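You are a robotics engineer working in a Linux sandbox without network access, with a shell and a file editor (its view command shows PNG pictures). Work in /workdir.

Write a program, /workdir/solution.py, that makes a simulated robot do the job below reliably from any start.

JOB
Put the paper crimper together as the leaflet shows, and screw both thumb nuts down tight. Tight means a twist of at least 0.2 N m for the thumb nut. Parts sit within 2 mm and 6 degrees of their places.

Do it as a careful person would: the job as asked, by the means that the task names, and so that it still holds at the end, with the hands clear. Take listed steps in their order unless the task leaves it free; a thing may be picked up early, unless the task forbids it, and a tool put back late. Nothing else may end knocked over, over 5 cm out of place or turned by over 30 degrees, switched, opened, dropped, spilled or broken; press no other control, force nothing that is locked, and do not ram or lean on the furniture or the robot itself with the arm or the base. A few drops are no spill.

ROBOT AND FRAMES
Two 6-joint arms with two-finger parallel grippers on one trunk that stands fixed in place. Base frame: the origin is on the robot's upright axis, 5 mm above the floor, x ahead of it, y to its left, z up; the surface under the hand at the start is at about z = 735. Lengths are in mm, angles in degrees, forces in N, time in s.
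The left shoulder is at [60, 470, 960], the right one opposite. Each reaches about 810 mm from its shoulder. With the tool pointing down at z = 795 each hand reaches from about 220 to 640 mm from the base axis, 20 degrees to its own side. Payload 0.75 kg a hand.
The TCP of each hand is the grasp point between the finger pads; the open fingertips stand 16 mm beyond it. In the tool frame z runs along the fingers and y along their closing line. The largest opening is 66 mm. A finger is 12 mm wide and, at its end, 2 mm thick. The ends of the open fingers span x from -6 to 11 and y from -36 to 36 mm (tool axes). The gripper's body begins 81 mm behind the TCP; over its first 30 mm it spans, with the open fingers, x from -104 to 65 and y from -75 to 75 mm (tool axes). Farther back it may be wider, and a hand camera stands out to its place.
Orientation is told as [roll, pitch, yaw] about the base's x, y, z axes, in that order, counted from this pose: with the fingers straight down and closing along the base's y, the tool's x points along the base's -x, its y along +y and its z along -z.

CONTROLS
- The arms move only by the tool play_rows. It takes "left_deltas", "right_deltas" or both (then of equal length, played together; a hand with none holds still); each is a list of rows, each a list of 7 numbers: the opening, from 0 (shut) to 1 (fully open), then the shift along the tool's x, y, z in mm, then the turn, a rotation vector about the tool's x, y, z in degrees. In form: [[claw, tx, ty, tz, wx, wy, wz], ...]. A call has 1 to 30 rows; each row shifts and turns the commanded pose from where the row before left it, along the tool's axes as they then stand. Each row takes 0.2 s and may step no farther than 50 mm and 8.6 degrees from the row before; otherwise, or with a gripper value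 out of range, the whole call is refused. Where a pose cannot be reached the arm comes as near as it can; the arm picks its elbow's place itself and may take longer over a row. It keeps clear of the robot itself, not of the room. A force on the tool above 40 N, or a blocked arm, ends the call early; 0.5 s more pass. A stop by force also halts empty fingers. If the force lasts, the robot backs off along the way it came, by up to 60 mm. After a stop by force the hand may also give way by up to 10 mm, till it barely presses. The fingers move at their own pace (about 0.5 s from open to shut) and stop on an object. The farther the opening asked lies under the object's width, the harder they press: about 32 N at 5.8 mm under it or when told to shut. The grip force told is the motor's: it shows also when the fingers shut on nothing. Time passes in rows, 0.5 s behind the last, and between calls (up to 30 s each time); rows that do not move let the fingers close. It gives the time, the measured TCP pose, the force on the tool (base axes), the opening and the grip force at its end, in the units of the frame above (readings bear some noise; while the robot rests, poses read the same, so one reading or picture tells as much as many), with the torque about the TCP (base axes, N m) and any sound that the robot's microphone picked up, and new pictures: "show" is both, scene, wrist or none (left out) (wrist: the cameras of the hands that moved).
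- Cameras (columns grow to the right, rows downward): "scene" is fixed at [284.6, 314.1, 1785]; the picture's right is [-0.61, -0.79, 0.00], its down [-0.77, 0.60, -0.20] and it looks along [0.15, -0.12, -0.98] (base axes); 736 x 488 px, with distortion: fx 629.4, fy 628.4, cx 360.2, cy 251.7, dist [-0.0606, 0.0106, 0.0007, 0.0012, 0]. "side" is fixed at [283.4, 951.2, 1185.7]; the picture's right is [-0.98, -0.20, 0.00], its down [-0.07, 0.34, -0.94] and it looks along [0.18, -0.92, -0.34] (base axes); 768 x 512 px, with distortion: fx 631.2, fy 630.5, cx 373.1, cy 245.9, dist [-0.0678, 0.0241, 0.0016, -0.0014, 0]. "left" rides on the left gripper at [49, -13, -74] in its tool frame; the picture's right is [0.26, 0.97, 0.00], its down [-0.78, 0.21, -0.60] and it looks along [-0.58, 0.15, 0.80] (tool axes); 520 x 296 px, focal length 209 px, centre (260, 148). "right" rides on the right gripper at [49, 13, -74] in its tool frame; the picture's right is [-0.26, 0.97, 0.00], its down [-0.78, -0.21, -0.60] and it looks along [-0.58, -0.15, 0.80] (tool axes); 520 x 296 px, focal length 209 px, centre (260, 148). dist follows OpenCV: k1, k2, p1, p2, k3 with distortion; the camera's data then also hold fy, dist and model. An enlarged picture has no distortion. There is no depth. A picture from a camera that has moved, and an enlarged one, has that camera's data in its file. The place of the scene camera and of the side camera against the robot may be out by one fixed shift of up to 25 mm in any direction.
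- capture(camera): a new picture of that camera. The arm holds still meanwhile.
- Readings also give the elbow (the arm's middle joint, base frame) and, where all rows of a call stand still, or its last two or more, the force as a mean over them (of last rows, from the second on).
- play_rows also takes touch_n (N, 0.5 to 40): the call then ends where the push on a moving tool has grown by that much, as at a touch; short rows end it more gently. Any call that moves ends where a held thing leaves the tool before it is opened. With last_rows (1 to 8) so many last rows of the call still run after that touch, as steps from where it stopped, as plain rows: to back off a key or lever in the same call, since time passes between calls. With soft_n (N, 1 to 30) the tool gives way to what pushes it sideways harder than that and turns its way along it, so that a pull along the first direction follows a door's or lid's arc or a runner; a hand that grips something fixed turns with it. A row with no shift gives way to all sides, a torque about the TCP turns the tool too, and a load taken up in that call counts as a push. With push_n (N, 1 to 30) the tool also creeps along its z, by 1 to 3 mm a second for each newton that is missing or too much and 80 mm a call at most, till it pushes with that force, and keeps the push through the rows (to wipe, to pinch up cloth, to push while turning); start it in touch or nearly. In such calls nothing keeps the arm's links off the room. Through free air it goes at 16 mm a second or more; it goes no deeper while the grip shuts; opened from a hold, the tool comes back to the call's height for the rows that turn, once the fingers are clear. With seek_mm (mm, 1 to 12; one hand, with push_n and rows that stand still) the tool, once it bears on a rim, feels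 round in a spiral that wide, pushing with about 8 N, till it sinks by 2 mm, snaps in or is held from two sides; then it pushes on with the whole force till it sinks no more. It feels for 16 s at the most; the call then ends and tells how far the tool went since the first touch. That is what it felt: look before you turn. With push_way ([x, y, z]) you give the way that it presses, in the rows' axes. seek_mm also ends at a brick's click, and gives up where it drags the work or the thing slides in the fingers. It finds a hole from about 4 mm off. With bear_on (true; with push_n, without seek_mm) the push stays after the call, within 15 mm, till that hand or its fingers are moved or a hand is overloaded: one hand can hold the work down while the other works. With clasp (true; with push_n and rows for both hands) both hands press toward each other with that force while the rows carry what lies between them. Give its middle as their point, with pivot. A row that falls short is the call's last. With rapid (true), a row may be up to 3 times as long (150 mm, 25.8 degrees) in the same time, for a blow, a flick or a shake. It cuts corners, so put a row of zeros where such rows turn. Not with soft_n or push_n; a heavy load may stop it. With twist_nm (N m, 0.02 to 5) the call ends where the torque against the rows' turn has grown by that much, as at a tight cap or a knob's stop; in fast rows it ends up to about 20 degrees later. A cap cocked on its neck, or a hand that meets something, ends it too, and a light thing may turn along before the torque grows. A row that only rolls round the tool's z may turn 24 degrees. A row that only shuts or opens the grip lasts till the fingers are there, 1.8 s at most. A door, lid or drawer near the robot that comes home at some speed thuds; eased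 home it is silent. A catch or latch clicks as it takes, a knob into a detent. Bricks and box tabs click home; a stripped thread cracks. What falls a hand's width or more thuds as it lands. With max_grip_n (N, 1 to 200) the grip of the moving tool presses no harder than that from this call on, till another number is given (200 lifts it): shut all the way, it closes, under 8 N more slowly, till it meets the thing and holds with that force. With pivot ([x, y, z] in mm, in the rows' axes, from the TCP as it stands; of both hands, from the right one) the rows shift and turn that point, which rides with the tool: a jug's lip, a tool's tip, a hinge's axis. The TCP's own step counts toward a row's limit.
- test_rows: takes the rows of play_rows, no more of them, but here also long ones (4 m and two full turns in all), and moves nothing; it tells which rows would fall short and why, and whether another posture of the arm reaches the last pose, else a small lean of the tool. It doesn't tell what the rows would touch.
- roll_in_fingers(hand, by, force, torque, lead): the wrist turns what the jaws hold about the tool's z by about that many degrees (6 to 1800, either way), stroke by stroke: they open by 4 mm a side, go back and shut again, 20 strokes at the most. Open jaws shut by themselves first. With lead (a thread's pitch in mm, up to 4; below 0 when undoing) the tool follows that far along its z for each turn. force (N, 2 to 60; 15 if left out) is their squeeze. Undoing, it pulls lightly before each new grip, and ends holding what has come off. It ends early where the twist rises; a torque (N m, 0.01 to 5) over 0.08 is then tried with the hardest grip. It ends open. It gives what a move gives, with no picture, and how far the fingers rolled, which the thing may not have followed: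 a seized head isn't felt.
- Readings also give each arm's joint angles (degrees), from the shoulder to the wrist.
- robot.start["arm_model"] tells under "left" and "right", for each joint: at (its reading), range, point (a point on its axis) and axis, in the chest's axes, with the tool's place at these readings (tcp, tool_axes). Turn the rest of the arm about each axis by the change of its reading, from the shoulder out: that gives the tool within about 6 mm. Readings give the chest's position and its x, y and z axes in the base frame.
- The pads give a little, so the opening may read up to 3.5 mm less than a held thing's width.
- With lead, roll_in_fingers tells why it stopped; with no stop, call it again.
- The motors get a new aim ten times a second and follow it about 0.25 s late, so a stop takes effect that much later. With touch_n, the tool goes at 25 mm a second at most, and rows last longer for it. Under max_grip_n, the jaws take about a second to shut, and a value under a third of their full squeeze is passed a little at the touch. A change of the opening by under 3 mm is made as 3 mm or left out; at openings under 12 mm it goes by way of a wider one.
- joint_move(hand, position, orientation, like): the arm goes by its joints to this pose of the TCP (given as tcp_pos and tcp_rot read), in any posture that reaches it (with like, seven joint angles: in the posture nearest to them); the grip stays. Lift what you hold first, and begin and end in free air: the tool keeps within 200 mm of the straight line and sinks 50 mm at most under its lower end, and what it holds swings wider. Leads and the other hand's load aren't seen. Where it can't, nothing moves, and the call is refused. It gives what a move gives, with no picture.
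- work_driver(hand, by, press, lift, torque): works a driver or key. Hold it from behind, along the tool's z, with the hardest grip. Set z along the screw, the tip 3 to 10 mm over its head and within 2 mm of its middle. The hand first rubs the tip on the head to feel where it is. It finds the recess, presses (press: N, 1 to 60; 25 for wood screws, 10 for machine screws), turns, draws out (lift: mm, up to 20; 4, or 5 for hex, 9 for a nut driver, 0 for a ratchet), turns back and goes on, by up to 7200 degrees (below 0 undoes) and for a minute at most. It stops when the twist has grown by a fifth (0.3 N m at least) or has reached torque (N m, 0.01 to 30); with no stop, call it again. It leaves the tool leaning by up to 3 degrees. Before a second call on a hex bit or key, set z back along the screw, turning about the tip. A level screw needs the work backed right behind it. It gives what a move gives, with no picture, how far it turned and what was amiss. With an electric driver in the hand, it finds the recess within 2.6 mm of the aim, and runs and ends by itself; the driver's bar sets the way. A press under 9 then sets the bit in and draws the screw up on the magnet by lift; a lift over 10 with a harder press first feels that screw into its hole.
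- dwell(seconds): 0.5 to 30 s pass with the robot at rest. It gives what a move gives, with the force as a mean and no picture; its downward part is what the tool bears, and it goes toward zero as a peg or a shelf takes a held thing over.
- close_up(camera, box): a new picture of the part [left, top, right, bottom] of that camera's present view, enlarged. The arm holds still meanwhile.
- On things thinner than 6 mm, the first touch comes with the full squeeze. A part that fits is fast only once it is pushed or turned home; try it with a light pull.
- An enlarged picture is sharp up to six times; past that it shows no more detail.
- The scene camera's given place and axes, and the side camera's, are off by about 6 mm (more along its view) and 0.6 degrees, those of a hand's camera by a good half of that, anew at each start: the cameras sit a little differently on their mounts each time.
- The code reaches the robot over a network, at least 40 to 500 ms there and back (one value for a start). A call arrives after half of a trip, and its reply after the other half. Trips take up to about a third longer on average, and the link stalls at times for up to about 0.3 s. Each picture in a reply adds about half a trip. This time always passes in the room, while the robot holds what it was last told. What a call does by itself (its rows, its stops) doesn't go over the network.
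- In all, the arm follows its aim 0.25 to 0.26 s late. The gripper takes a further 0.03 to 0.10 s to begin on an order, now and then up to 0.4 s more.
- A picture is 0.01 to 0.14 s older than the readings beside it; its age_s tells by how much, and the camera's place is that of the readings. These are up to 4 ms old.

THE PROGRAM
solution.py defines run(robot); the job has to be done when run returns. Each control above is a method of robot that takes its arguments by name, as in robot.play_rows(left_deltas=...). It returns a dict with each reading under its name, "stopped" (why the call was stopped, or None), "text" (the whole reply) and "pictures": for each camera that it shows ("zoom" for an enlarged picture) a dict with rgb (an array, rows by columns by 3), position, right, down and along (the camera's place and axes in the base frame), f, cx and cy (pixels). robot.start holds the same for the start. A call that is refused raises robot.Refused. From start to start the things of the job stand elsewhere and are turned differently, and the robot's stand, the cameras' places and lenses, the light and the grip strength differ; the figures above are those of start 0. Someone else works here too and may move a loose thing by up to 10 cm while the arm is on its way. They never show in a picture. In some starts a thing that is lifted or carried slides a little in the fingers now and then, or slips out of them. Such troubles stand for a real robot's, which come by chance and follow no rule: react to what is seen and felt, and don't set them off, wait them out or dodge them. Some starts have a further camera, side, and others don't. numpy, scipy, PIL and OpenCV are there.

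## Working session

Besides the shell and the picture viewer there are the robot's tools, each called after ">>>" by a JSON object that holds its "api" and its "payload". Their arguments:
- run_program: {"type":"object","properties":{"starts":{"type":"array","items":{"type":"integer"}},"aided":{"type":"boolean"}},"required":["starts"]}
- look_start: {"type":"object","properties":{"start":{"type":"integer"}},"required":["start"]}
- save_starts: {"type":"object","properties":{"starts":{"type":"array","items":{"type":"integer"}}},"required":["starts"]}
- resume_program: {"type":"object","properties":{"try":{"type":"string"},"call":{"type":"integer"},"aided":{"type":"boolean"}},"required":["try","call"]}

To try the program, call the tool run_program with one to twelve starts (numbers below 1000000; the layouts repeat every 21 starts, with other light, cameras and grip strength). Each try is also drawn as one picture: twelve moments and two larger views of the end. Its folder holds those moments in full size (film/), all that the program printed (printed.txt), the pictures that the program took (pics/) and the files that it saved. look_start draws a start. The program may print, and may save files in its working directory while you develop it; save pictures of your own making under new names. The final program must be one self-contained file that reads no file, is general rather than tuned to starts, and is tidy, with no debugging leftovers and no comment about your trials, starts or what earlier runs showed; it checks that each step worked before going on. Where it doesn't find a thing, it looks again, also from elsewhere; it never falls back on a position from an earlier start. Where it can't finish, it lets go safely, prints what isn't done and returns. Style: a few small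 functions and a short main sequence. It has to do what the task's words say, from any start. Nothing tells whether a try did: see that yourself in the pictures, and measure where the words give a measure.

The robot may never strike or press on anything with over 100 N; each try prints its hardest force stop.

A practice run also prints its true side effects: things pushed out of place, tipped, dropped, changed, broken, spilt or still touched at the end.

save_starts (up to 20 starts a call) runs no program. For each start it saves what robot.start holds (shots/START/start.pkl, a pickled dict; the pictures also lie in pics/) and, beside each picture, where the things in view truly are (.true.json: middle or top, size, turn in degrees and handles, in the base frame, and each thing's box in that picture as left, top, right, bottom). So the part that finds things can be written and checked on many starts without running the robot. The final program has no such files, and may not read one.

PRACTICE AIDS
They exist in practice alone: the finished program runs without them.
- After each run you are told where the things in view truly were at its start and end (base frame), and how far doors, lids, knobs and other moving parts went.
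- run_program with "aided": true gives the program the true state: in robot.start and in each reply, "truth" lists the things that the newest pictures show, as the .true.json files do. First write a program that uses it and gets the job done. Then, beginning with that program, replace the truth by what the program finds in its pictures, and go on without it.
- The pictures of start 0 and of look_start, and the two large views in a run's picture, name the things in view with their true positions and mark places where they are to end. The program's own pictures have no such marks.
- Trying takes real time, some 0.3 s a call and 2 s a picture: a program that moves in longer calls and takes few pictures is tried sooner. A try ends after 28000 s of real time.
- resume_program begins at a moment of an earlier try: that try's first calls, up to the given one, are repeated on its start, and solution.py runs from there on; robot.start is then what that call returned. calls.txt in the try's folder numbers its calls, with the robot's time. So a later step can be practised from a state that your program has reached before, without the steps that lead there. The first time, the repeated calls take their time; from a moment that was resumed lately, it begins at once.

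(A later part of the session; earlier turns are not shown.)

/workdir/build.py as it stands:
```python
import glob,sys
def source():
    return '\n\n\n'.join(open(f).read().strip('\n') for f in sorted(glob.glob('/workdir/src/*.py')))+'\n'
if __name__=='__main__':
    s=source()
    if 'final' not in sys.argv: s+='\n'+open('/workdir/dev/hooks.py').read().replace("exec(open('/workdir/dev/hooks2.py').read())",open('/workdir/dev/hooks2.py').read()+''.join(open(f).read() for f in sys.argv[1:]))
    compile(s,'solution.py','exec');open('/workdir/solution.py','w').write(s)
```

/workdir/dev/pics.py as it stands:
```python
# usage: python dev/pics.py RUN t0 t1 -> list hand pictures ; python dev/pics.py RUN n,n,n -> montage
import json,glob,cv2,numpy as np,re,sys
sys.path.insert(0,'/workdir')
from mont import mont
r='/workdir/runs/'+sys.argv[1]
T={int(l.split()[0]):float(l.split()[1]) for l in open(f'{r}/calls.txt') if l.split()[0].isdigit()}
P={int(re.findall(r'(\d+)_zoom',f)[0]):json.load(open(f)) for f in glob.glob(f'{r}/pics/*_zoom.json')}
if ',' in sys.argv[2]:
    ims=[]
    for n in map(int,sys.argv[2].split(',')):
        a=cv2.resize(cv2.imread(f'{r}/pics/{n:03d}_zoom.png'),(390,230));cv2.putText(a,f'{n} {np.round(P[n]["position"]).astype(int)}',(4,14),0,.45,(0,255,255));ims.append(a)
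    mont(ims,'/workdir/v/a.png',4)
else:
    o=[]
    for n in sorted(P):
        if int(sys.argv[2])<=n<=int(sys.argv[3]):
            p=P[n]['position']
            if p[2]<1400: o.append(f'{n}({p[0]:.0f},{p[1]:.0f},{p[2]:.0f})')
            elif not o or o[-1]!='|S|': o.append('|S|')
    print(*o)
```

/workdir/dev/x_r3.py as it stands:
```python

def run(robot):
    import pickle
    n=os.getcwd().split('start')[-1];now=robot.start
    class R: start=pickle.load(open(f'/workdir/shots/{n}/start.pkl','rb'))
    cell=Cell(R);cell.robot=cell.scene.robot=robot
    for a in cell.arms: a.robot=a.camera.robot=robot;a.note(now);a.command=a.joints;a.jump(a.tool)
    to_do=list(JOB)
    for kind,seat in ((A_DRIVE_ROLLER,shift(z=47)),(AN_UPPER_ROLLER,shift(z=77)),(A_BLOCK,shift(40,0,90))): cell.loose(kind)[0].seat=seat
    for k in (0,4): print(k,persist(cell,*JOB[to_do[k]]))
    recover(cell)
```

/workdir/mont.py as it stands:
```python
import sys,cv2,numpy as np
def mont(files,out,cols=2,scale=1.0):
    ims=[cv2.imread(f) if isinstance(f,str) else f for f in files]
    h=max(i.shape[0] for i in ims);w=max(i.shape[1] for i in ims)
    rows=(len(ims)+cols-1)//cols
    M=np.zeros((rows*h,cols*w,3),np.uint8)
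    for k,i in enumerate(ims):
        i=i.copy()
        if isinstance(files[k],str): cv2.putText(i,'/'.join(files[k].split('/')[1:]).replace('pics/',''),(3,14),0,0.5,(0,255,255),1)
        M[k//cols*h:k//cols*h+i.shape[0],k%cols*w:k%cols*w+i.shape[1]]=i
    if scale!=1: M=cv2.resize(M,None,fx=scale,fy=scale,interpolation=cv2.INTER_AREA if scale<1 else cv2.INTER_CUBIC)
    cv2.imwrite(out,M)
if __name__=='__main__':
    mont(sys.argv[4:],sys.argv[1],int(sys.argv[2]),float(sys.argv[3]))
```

```bash
cd /workdir; cp bak/final_072.py solution.py; grep -v '^\[[0-9]*\]    ' runs/074_start440/log.txt | cut -c1-190 | head -32
```

```text
[2] STEP get_ready  t 775.5
[37] search scene 12.2s
[98] cal L [ 0.2  0.7 -0.4  1.5  1.4 -0.5 -0.  -0.1] R [-0.2  0.8 -1.   0.6  0.8 -3.8 -0.1 -0.4] table 744.3 scene [-19.6  -1.5  19.5   0.1  -0.5  -0.2]
[128] search scene 12.4s
[128] PRINT 0 True
[128] STEP fit_part bearing block t 904.1
[131]   examine frame d93 0.63 moved [-2.1 -1.2  0.  -0.1  0.3  0.3] 
[132]   sight FAILED bearing block dbg 94 0.34
[146] search left 12.9s
[162] search right 11.6s
[177] search left 11.2s
[195] search right 12.0s
[199]   examine block d144 0.54 moved [ -2.    5.6  11.5   4.3 -47.1 -10.7] 
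[199] PRINT Trouble: no hand can take the bearing block
[199] RECOVER  t 1010.9
[231] search scene 11.9s
[234]   examine frame d175 0.65 moved [-1.9 -1.2 -0.3 -0.1  0.3  0.3] 
[235]   sight FAILED bearing block dbg 176 0.33
[249] search left 12.9s
[264] search right 12.6s
[279] search left 11.8s
[297] search right 13.7s
[318] search right 17.8s
[334] search left 12.8s
[343] search right 3.7s
[358] search left 12.9s
[364] search right 4.0s
[368] search right 2.3s
[384] search left 12.8s
[389] search right 2.4s
[405] search left 14.4s
[412] search right 7.1s
```

```bash
cd /workdir; sed -n '418,481p' runs/072_start440/calls.txt | awk '{printf "%s%s ", $1, substr($4,1,1)}'; echo; sed -n '186,216p' runs/072_start416/calls.txt | awk '{printf "%s%s(%s) ", $1, substr($4,1,1),$2}'
```

```text
418c 419p 420p 421p 422p 423p 424j 425j 426p 427c 428p 429j 430p 431c 432p 433j 434c 435c 436c 437c 438c 439c 440c 441c 442c 443c 444c 445c 446c 447c 448c 449c 450c 451c 452c 453c 454c 455j 456p 457c 458p 459j 460p 461c 462p 463p 464c 465p 466p 467p 468p 469j 470p 471c 472p 473p 474p 475p 476p 477j 478p 479c 480p 481j 
186p(271.9) 187c(272.2) 188p(274.6) 189p(277.1) 190p(279.4) 191p(281.2) 192p(284.2) 193p(285.7) 194p(287.2) 195p(290.0) 196j(292.6) 197c(292.9) 198c(293.6) 199c(294.2) 200c(294.8) 201c(295.7) 202c(296.7) 203c(298.1) 204c(298.9) 205c(299.6) 206c(300.2) 207c(300.9) 208c(301.5) 209c(302.2) 210c(302.8) 211c(303.4) 212c(304.1) 213c(304.9) 214c(305.5) 215c(306.1) 216c(306.7) 
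```

```bash
cd /workdir; echo "TRIES=3" >> dev/x_r3.py; python build.py dev/x_r3.py
```

```text
(no output)
```

>>> {"api": "resume_program", "payload": {"try": "072_start440", "call": 433}}

```text
start 440: the program ran to its end; ended at 962 s after 212 calls; force stops 0; side effects: none; picture: runs/075_start440/film.png
truly, at the start (base frame, mm): crimper frame middle [606.0, 113.0, 805.0], turned -59.0 degrees; drive roller middle [681.0, -113.0, 778.0], turned 95.0 degrees; upper roller middle [615.0, -111.0, 778.0], turned -84.0 degrees; bearing block middle [519.0, -254.0, 755.0], turned -85.0 degrees; bearing block middle [318.0, -147.0, 754.0], turned -91.0 degrees; top plate middle [549.0, -125.0, 770.0], turned -82.0 degrees; thumb nut middle [434.0, -139.0, 754.0], turned 179.0 degrees; thumb nut middle [592.0, -366.0, 754.0], turned -19.0 degrees
truly, at the end (base frame, mm): crimper frame middle [494.0, 224.0, 805.0], turned -61.0 degrees; drive roller middle [499.0, 216.0, 793.0], turned -151.0 degrees; upper roller middle [494.0, 224.0, 822.0], turned -151.0 degrees; bearing block middle [475.0, 259.0, 835.0], turned -61.0 degrees; bearing block middle [513.0, 189.0, 835.0], turned 119.0 degrees; top plate middle [465.0, 9.0, 770.0], turned -79.0 degrees; thumb nut middle [434.0, -139.0, 754.0], turned 179.0 degrees; thumb nut middle [592.0, -366.0, 754.0], turned -19.0 degrees
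0 True
4 True
```

```bash
cd /workdir; grep -E "PICK|PRINT" runs/075_start440/log.txt | cut -c1-170; python build.py final; diff solution.py bak/final_072.py; awk 'length>120' solution.py; cp solution.py bak/final_076.py; cp -r src bak/src_076
```

```text
[124] PRINT 0 True
[127] PICK bearing block: [253.1  35.1 752.1] yaw 177.5 tilt 0.3 | left lean 25 w 28 cost 11 final False t 835.3
[151] PICK bearing block: [321.5 130.3 751.4] yaw 3.0 tilt 0.3 | left lean 0 w 20 cost 0 final True t 894.9
[180] PRINT 4 True
637,640d636
<     def risk(way):
<         in_groove = (shape is BLOCK) * abs(way[2, 2]) * (1 - abs(way[1, 0])) ** 3      # where a fingertip may jam
<         return (width(way) - width(narrowest)) / 2 + 80 * in_groove
< 
642c638
<     return [Grip(holding(way, lean, depth), width(way), cost + risk(way), False)
---
>     return [Grip(holding(way, lean, depth), width(way), cost + (width(way) - width(narrowest)) / 2, False)
```

>>> {"api": "run_program", "payload": {"starts": [461,463,464,465,467,469,471,473,475,477,479,481]}}

```text
start 461: the program ran to its end; ended at 1738 s after 958 calls; force stops 0; side effects: none; picture: runs/076_start461/film.png
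truly, at the start (base frame, mm): crimper frame middle [545.0, 259.0, 790.0], turned -59.0 degrees; drive roller middle [620.0, 33.0, 763.0], turned 95.0 degrees; upper roller middle [554.0, 35.0, 763.0], turned -84.0 degrees; bearing block middle [458.0, -108.0, 740.0], turned -85.0 degrees; bearing block middle [257.0, -1.0, 739.0], turned -91.0 degrees; top plate middle [487.0, 21.0, 755.0], turned -82.0 degrees; thumb nut middle [373.0, 6.0, 739.0], turned 179.0 degrees; thumb nut middle [531.0, -220.0, 739.0], turned -19.0 degrees; crimper parts board middle [568.0, -34.0, 750.0], turned -82.0 degrees
truly, at the end (base frame, mm): crimper frame middle [521.0, 283.0, 790.0], turned -61.0 degrees; drive roller middle [525.0, 274.0, 778.0], turned -151.0 degrees; upper roller middle [521.0, 283.0, 807.0], turned -151.0 degrees; bearing block middle [540.0, 248.0, 820.0], turned 119.0 degrees; bearing block middle [502.0, 317.0, 820.0], turned -61.0 degrees; top plate middle [521.0, 283.0, 833.0], turned -61.0 degrees; thumb nut middle [557.0, 257.0, 845.0], turned 166.0 degrees; thumb nut middle [485.0, 309.0, 845.0], turned 45.0 degrees
A thumb nut is down, with 0.41 N m at the wrist.
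Trouble: the thumb nut is not where it was expected
A thumb nut is down, with 0.39 N m at the wrist.
The crimper is assembled and both thumb nuts are tight.

start 463: the program ran to its end; ended at 2088 s after 1073 calls; force stops 0; side effects: none; picture: runs/076_start463/film.png
truly, at the start (base frame, mm): crimper frame middle [566.0, 90.0, 804.0], turned -76.0 degrees; drive roller middle [569.0, -154.0, 777.0], turned 86.0 degrees; upper roller middle [504.0, -142.0, 777.0], turned -93.0 degrees; bearing block middle [363.0, -290.0, 753.0], turned -177.0 degrees; bearing block middle [491.0, -258.0, 761.0], turned 39.0 degrees; top plate middle [436.0, -146.0, 769.0], turned -91.0 degrees; thumb nut middle [499.0, -324.0, 761.0], turned 5.0 degrees; thumb nut middle [341.0, -163.0, 753.0], turned 40.0 degrees; crimper parts board middle [508.0, -212.0, 764.0], turned -91.0 degrees
truly, at the end (base frame, mm): crimper frame middle [485.0, 218.0, 804.0], turned -80.0 degrees; drive roller middle [487.0, 208.0, 792.0], turned -170.0 degrees; upper roller middle [485.0, 219.0, 821.0], turned 11.0 degrees; bearing block middle [478.0, 258.0, 834.0], turned 100.0 degrees; bearing block middle [492.0, 179.0, 834.0], turned -80.0 degrees; top plate middle [485.0, 219.0, 847.0], turned -80.0 degrees; thumb nut middle [459.0, 254.0, 859.0], turned 88.0 degrees; thumb nut middle [511.0, 182.0, 859.0], turned 109.0 degrees; crimper parts board middle [497.0, -206.0, 764.0], turned -92.0 degrees
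A thumb nut is down, with 0.37 N m at the wrist.
A thumb nut is down, with 0.42 N m at the wrist.
The crimper is assembled and both thumb nuts are tight.

start 464: the program ran to its end; ended at 1557 s after 912 calls; force stops 0; side effects: none; picture: runs/076_start464/film.png
truly, at the start (base frame, mm): crimper frame middle [543.0, 294.0, 793.0], turned -116.0 degrees; drive roller middle [583.0, 78.0, 766.0], turned 90.0 degrees; upper roller middle [517.0, 84.0, 766.0], turned -88.0 degrees; bearing block middle [470.0, -113.0, 750.0], turned 106.0 degrees; bearing block middle [468.0, 158.0, 744.0], turned -16.0 degrees; top plate middle [450.0, 75.0, 758.0], turned -86.0 degrees; thumb nut middle [480.0, -185.0, 742.0], turned -153.0 degrees; thumb nut middle [303.0, -15.0, 742.0], turned 113.0 degrees; crimper parts board middle [527.0, 15.0, 754.0], turned -86.0 degrees
truly, at the end (base frame, mm): crimper frame middle [543.0, 294.0, 793.0], turned -116.0 degrees; drive roller middle [538.0, 285.0, 781.0], turned 154.0 degrees; upper roller middle [543.0, 294.0, 810.0], turned -26.0 degrees; bearing block middle [560.0, 330.0, 824.0], turned 64.0 degrees; bearing block middle [526.0, 258.0, 824.0], turned 64.0 degrees; top plate middle [542.0, 294.0, 836.0], turned 64.0 degrees; thumb nut middle [543.0, 338.0, 848.0], turned -104.0 degrees; thumb nut middle [543.0, 250.0, 848.0], turned 131.0 degrees
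Trouble: the bearing block is not where it was expected
A thumb nut is down, with 0.40 N m at the wrist.
A thumb nut is down, with 0.39 N m at the wrist.
The crimper is assembled and both thumb nuts are tight.

start 465: the program ran to its end; ended at 1595 s after 970 calls; force stops 0; side effects: none; picture: runs/076_start465/film.png
truly, at the start (base frame, mm): crimper frame middle [489.0, 314.0, 801.0], turned -77.0 degrees; drive roller middle [544.0, 117.0, 774.0], turned 102.0 degrees; upper roller middle [478.0, 115.0, 774.0], turned -86.0 degrees; bearing block middle [591.0, 119.0, 758.0], turned -178.0 degrees; bearing block middle [561.0, -156.0, 750.0], turned -40.0 degrees; top plate middle [412.0, 97.0, 766.0], turned -79.0 degrees; thumb nut middle [439.0, -158.0, 750.0], turned 33.0 degrees; thumb nut middle [567.0, 22.0, 758.0], turned -113.0 degrees; crimper parts board middle [496.0, 47.0, 761.0], turned -79.0 degrees; crimper leaflet middle [745.0, 332.0, 875.0], turned -89.0 degrees
truly, at the end (base frame, mm): crimper frame middle [489.0, 314.0, 801.0], turned -77.0 degrees; drive roller middle [491.0, 304.0, 789.0], turned -166.0 degrees; upper roller middle [489.0, 313.0, 818.0], turned -167.0 degrees; bearing block middle [498.0, 275.0, 831.0], turned -77.0 degrees; bearing block middle [480.0, 353.0, 831.0], turned 103.0 degrees; top plate middle [488.0, 314.0, 844.0], turned -77.0 degrees; thumb nut middle [461.0, 349.0, 856.0], turned -16.0 degrees; thumb nut middle [516.0, 279.0, 856.0], turned -133.0 degrees
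A thumb nut is down, with 0.31 N m at the wrist.
Trouble: the left arm stopped: stopped in row 10 (left hand): the held thing left the tool; the commanded pose is now the measured one
A thumb nut is down, with 0.36 N m at the wrist.
The crimper is assembled and both thumb nuts are tight.

start 467: the program ran to its end; ended at 1728 s after 930 calls; force stops 0; side effects: none; picture: runs/076_start467/film.png
truly, at the start (base frame, mm): crimper frame middle [455.0, 252.0, 797.0], turned -67.0 degrees; drive roller middle [562.0, 43.0, 770.0], turned 97.0 degrees; upper roller middle [496.0, 43.0, 770.0], turned -78.0 degrees; bearing block middle [509.0, -235.0, 746.0], turned 153.0 degrees; bearing block middle [302.0, -220.0, 746.0], turned -154.0 degrees; top plate middle [430.0, 28.0, 762.0], turned -81.0 degrees; thumb nut middle [565.0, -117.0, 754.0], turned 110.0 degrees; thumb nut middle [502.0, -95.0, 754.0], turned -179.0 degrees; crimper parts board middle [512.0, -25.0, 757.0], turned -81.0 degrees
truly, at the end (base frame, mm): crimper frame middle [455.0, 252.0, 797.0], turned -67.0 degrees; drive roller middle [459.0, 242.0, 785.0], turned -157.0 degrees; upper roller middle [456.0, 252.0, 814.0], turned -157.0 degrees; bearing block middle [471.0, 215.0, 827.0], turned -67.0 degrees; bearing block middle [440.0, 289.0, 827.0], turned -67.0 degrees; top plate middle [455.0, 252.0, 840.0], turned -67.0 degrees; thumb nut middle [422.0, 282.0, 852.0], turned -167.0 degrees; thumb nut middle [488.0, 223.0, 852.0], turned -127.0 degrees
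Trouble: the bearing block is not where it was expected
A thumb nut is down, with 0.43 N m at the wrist.
A thumb nut is down, with 0.39 N m at the wrist.
The crimper is assembled and both thumb nuts are tight.

start 469: the program ran to its end; ended at 1851 s after 938 calls; force stops 0; side effects: none; picture: runs/076_start469/film.png
truly, at the start (base frame, mm): crimper frame middle [530.0, 258.0, 803.0], turned -77.0 degrees; drive roller middle [571.0, 22.0, 776.0], turned 90.0 degrees; upper roller middle [505.0, 29.0, 776.0], turned -82.0 degrees; bearing block middle [442.0, -253.0, 752.0], turned 5.0 degrees; bearing block middle [289.0, 52.0, 752.0], turned 157.0 degrees; top plate middle [437.0, 21.0, 768.0], turned -87.0 degrees; thumb nut middle [598.0, 131.0, 752.0], turned -100.0 degrees; thumb nut middle [590.0, -221.0, 752.0], turned 54.0 degrees; crimper parts board middle [514.0, -40.0, 763.0], turned -87.0 degrees
truly, at the end (base frame, mm): crimper frame middle [522.0, 293.0, 803.0], turned -80.0 degrees; drive roller middle [524.0, 282.0, 791.0], turned -170.0 degrees; upper roller middle [522.0, 292.0, 820.0], turned -170.0 degrees; bearing block middle [516.0, 332.0, 833.0], turned 100.0 degrees; bearing block middle [529.0, 253.0, 833.0], turned -80.0 degrees; top plate middle [522.0, 293.0, 846.0], turned -80.0 degrees; thumb nut middle [548.0, 256.0, 858.0], turned -142.0 degrees; thumb nut middle [497.0, 329.0, 858.0], turned 137.0 degrees
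A thumb nut is down, with 0.39 N m at the wrist.
A thumb nut is down, with 0.37 N m at the wrist.
The crimper is assembled and both thumb nuts are tight.

start 471: the program ran to its end; ended at 1614 s after 882 calls; force stops 0; side effects: none; picture: runs/076_start471/film.png
truly, at the start (base frame, mm): crimper frame middle [534.0, 260.0, 806.0], turned -94.0 degrees; drive roller middle [594.0, 80.0, 779.0], turned 95.0 degrees; upper roller middle [528.0, 82.0, 779.0], turned -86.0 degrees; bearing block middle [638.0, -46.0, 763.0], turned 63.0 degrees; bearing block middle [436.0, -107.0, 758.0], turned 36.0 degrees; top plate middle [461.0, 69.0, 771.0], turned -83.0 degrees; thumb nut middle [548.0, -167.0, 755.0], turned 178.0 degrees; thumb nut middle [384.0, 105.0, 755.0], turned -142.0 degrees; crimper parts board middle [542.0, 14.0, 767.0], turned -83.0 degrees
truly, at the end (base frame, mm): crimper frame middle [533.0, 260.0, 806.0], turned -94.0 degrees; drive roller middle [533.0, 249.0, 794.0], turned 177.0 degrees; upper roller middle [533.0, 259.0, 824.0], turned 176.0 degrees; bearing block middle [531.0, 220.0, 837.0], turned -94.0 degrees; bearing block middle [536.0, 300.0, 837.0], turned 86.0 degrees; top plate middle [533.0, 260.0, 849.0], turned -94.0 degrees; thumb nut middle [517.0, 301.0, 861.0], turned -101.0 degrees; thumb nut middle [550.0, 219.0, 861.0], turned -167.0 degrees
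Trouble: the left arm stopped: stopped in row 8 (left hand): the held thing left the tool; the commanded pose is now the measured one
A thumb nut is down, with 0.36 N m at the wrist.
A thumb nut is down, with 0.41 N m at the wrist.
The crimper is assembled and both thumb nuts are tight.

start 473: the program ran to its end; ended at 1757 s after 996 calls; force stops 0; side effects: none; picture: runs/076_start473/film.png
truly, at the start (base frame, mm): crimper frame middle [495.0, 152.0, 798.0], turned -100.0 degrees; drive roller middle [553.0, -32.0, 771.0], turned 93.0 degrees; upper roller middle [487.0, -25.0, 771.0], turned -86.0 degrees; bearing block middle [331.0, -281.0, 747.0], turned 177.0 degrees; bearing block middle [579.0, -155.0, 755.0], turned -170.0 degrees; top plate middle [420.0, -35.0, 763.0], turned -86.0 degrees; thumb nut middle [474.0, -160.0, 755.0], turned 97.0 degrees; thumb nut middle [555.0, -211.0, 755.0], turned -56.0 degrees; crimper parts board middle [497.0, -95.0, 758.0], turned -86.0 degrees
truly, at the end (base frame, mm): crimper frame middle [482.0, 179.0, 798.0], turned -99.0 degrees; drive roller middle [480.0, 170.0, 786.0], turned 171.0 degrees; upper roller middle [482.0, 179.0, 815.0], turned -9.0 degrees; bearing block middle [488.0, 218.0, 828.0], turned -99.0 degrees; bearing block middle [476.0, 140.0, 828.0], turned -99.0 degrees; top plate middle [482.0, 180.0, 841.0], turned -99.0 degrees; thumb nut middle [495.0, 137.0, 853.0], turned 143.0 degrees; thumb nut middle [469.0, 222.0, 853.0], turned 15.0 degrees
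Trouble: the bearing block is not where it was expected
A thumb nut is down, with 0.37 N m at the wrist.
A thumb nut is down, with 0.37 N m at the wrist.
The crimper is assembled and both thumb nuts are tight.

start 475: the program ran to its end; ended at 1716 s after 1046 calls; force stops 0; side effects: none; picture: runs/076_start475/film.png
truly, at the start (base frame, mm): crimper frame middle [522.0, 234.0, 807.0], turned -90.0 degrees; drive roller middle [634.0, -20.0, 780.0], turned 82.0 degrees; upper roller middle [570.0, -5.0, 780.0], turned -86.0 degrees; bearing block middle [485.0, 104.0, 756.0], turned -159.0 degrees; bearing block middle [394.0, -78.0, 756.0], turned -129.0 degrees; top plate middle [502.0, -4.0, 772.0], turned -94.0 degrees; thumb nut middle [548.0, -197.0, 764.0], turned 150.0 degrees; thumb nut middle [637.0, 214.0, 756.0], turned 56.0 degrees; crimper parts board middle [570.0, -75.0, 767.0], turned -94.0 degrees
truly, at the end (base frame, mm): crimper frame middle [491.0, 350.0, 807.0], turned -89.0 degrees; drive roller middle [491.0, 339.0, 795.0], turned -179.0 degrees; upper roller middle [491.0, 350.0, 824.0], turned -179.0 degrees; bearing block middle [492.0, 310.0, 837.0], turned -89.0 degrees; bearing block middle [490.0, 390.0, 837.0], turned -89.0 degrees; top plate middle [491.0, 350.0, 850.0], turned -89.0 degrees; thumb nut middle [471.0, 390.0, 862.0], turned -121.0 degrees; thumb nut middle [511.0, 311.0, 862.0], turned 88.0 degrees
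Trouble: the bearing block is not where it was expected
A thumb nut is down, with 0.37 N m at the wrist.
A thumb nut is down, with 0.35 N m at the wrist.
The crimper is assembled and both thumb nuts are tight.

start 477: the program ran to its end; ended at 1981 s after 1075 calls; force stops 0; side effects: none; picture: runs/076_start477/film.png
truly, at the start (base frame, mm): crimper frame middle [532.0, 184.0, 807.0], turned -108.0 degrees; drive roller middle [608.0, -34.0, 780.0], turned 104.0 degrees; upper roller middle [542.0, -34.0, 780.0], turned -101.0 degrees; bearing block middle [391.0, 11.0, 756.0], turned -114.0 degrees; bearing block middle [311.0, 9.0, 756.0], turned 61.0 degrees; top plate middle [476.0, -51.0, 772.0], turned -80.0 degrees; thumb nut middle [677.0, -196.0, 764.0], turned -47.0 degrees; thumb nut middle [602.0, -215.0, 764.0], turned 93.0 degrees; crimper parts board middle [559.0, -103.0, 767.0], turned -80.0 degrees
truly, at the end (base frame, mm): crimper frame middle [530.0, 258.0, 807.0], turned -108.0 degrees; drive roller middle [526.0, 249.0, 795.0], turned 162.0 degrees; upper roller middle [530.0, 258.0, 824.0], turned 162.0 degrees; bearing block middle [517.0, 221.0, 837.0], turned -108.0 degrees; bearing block middle [542.0, 296.0, 837.0], turned 72.0 degrees; top plate middle [529.0, 259.0, 850.0], turned -108.0 degrees; thumb nut middle [535.0, 214.0, 862.0], turned -5.0 degrees; thumb nut middle [525.0, 302.0, 862.0], turned 169.0 degrees
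Trouble: the bearing block is not where it was expected
A thumb nut is down, with 0.34 N m at the wrist.
A thumb nut is down, with 0.34 N m at the wrist.
The crimper is assembled and both thumb nuts are tight.

start 479: the program ran to its end; ended at 1931 s after 1023 calls; force stops 1, the hardest at 40 N; side effects: none; picture: runs/076_start479/film.png
truly, at the start (base frame, mm): crimper frame middle [520.0, 250.0, 793.0], turned -79.0 degrees; drive roller middle [622.0, 32.0, 766.0], turned 83.0 degrees; upper roller middle [558.0, 47.0, 766.0], turned -97.0 degrees; bearing block middle [649.0, -178.0, 744.0], turned 70.0 degrees; bearing block middle [381.0, 47.0, 742.0], turned -100.0 degrees; top plate middle [490.0, 47.0, 758.0], turned -94.0 degrees; thumb nut middle [535.0, -248.0, 742.0], turned 58.0 degrees; thumb nut middle [477.0, -245.0, 742.0], turned -51.0 degrees; crimper parts board middle [558.0, -23.0, 754.0], turned -94.0 degrees; crimper leaflet middle [797.0, 211.0, 867.0], turned -88.0 degrees
truly, at the end (base frame, mm): crimper frame middle [520.0, 250.0, 793.0], turned -79.0 degrees; drive roller middle [522.0, 240.0, 781.0], turned -169.0 degrees; upper roller middle [520.0, 250.0, 810.0], turned -169.0 degrees; bearing block middle [512.0, 289.0, 824.0], turned -79.0 degrees; bearing block middle [528.0, 211.0, 824.0], turned -79.0 degrees; top plate middle [520.0, 250.0, 836.0], turned -79.0 degrees; thumb nut middle [546.0, 214.0, 848.0], turned 117.0 degrees; thumb nut middle [494.0, 285.0, 848.0], turned 1.0 degrees
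Trouble: the left arm stopped: stopped in row 5 (left hand): the force on the tool passed its limit at 40 N (the readings are from after the stop); the commanded pose is now the measured one
Trouble: the thumb nut is not where it was expected
A thumb nut is down, with 0.43 N m at the wrist.
A thumb nut is down, with 0.43 N m at the wrist.
The crimper is assembled and both thumb nuts are tight.

start 481: the program ran to its end; ended at 1582 s after 903 calls; force stops 0; side effects: none; picture: runs/076_start481/film.png
truly, at the start (base frame, mm): crimper frame middle [489.0, 323.0, 791.0], turned -101.0 degrees; drive roller middle [584.0, 88.0, 764.0], turned 88.0 degrees; upper roller middle [519.0, 96.0, 764.0], turned -84.0 degrees; bearing block middle [642.0, 164.0, 742.0], turned 120.0 degrees; bearing block middle [301.0, 107.0, 740.0], turned -166.0 degrees; top plate middle [451.0, 88.0, 756.0], turned -87.0 degrees; thumb nut middle [486.0, -12.0, 748.0], turned 160.0 degrees; thumb nut middle [283.0, 56.0, 740.0], turned 166.0 degrees; crimper parts board middle [527.0, 26.0, 752.0], turned -87.0 degrees; crimper leaflet middle [773.0, 317.0, 865.0], turned -89.0 degrees
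truly, at the end (base frame, mm): crimper frame middle [489.0, 323.0, 791.0], turned -101.0 degrees; drive roller middle [487.0, 313.0, 779.0], turned 169.0 degrees; upper roller middle [489.0, 323.0, 809.0], turned 169.0 degrees; bearing block middle [481.0, 284.0, 822.0], turned -101.0 degrees; bearing block middle [497.0, 362.0, 822.0], turned -101.0 degrees; top plate middle [489.0, 324.0, 834.0], turned -101.0 degrees; thumb nut middle [500.0, 280.0, 846.0], turned 159.0 degrees; thumb nut middle [478.0, 366.0, 846.0], turned -161.0 degrees
Trouble: the bearing block is not where it was expected
A thumb nut is down, with 0.31 N m at the wrist.
Trouble: the left arm stopped: stopped in row 6 (left hand): the held thing left the tool; the commanded pose is now the measured one
A thumb nut is down, with 0.37 N m at the wrist.
The crimper is assembled and both thumb nuts are tight.
```

```bash
cd /workdir; cmp solution.py runs/076_start479/solution.py && echo "same as tested"; grep -n -E "open\(|pickle|imwrite|truth|import os|start [0-9]" solution.py; python dev/pics.py 076_start479 150 300
```

```text
same as tested
|S| 198(502,99,897) 202(564,146,858) 207(569,138,837) |S| 246(348,270,830) 255(253,226,902) 260(337,248,868) 263(336,247,849) 267(336,244,877) 272(497,291,938) 274(497,292,925) 275(497,292,925) 284(496,293,910) 286(497,293,905) 296(498,294,884) 300(435,122,896)
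```

View /workdir/runs/076_start479/film.png

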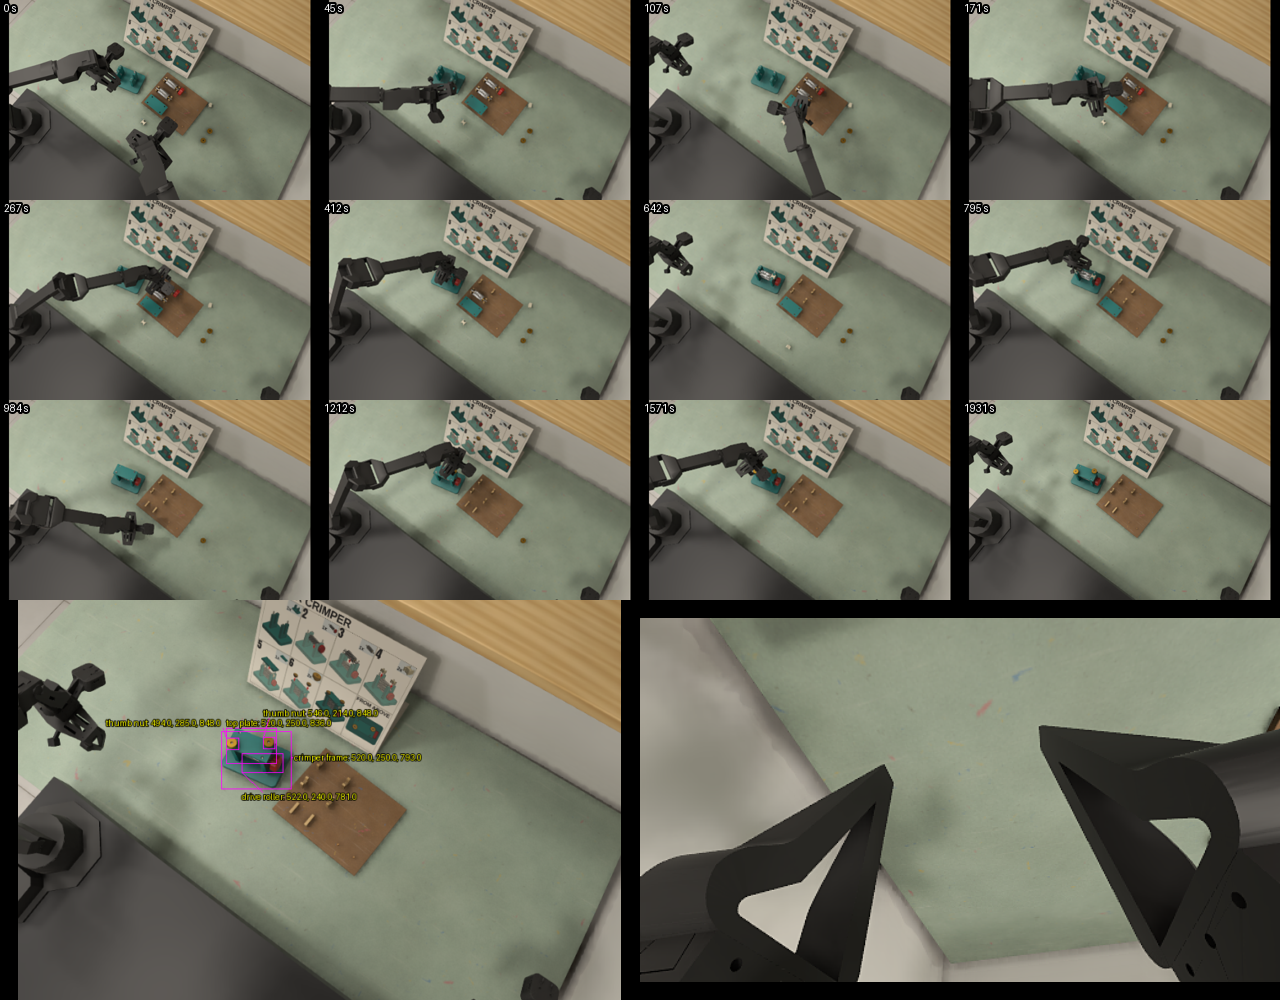

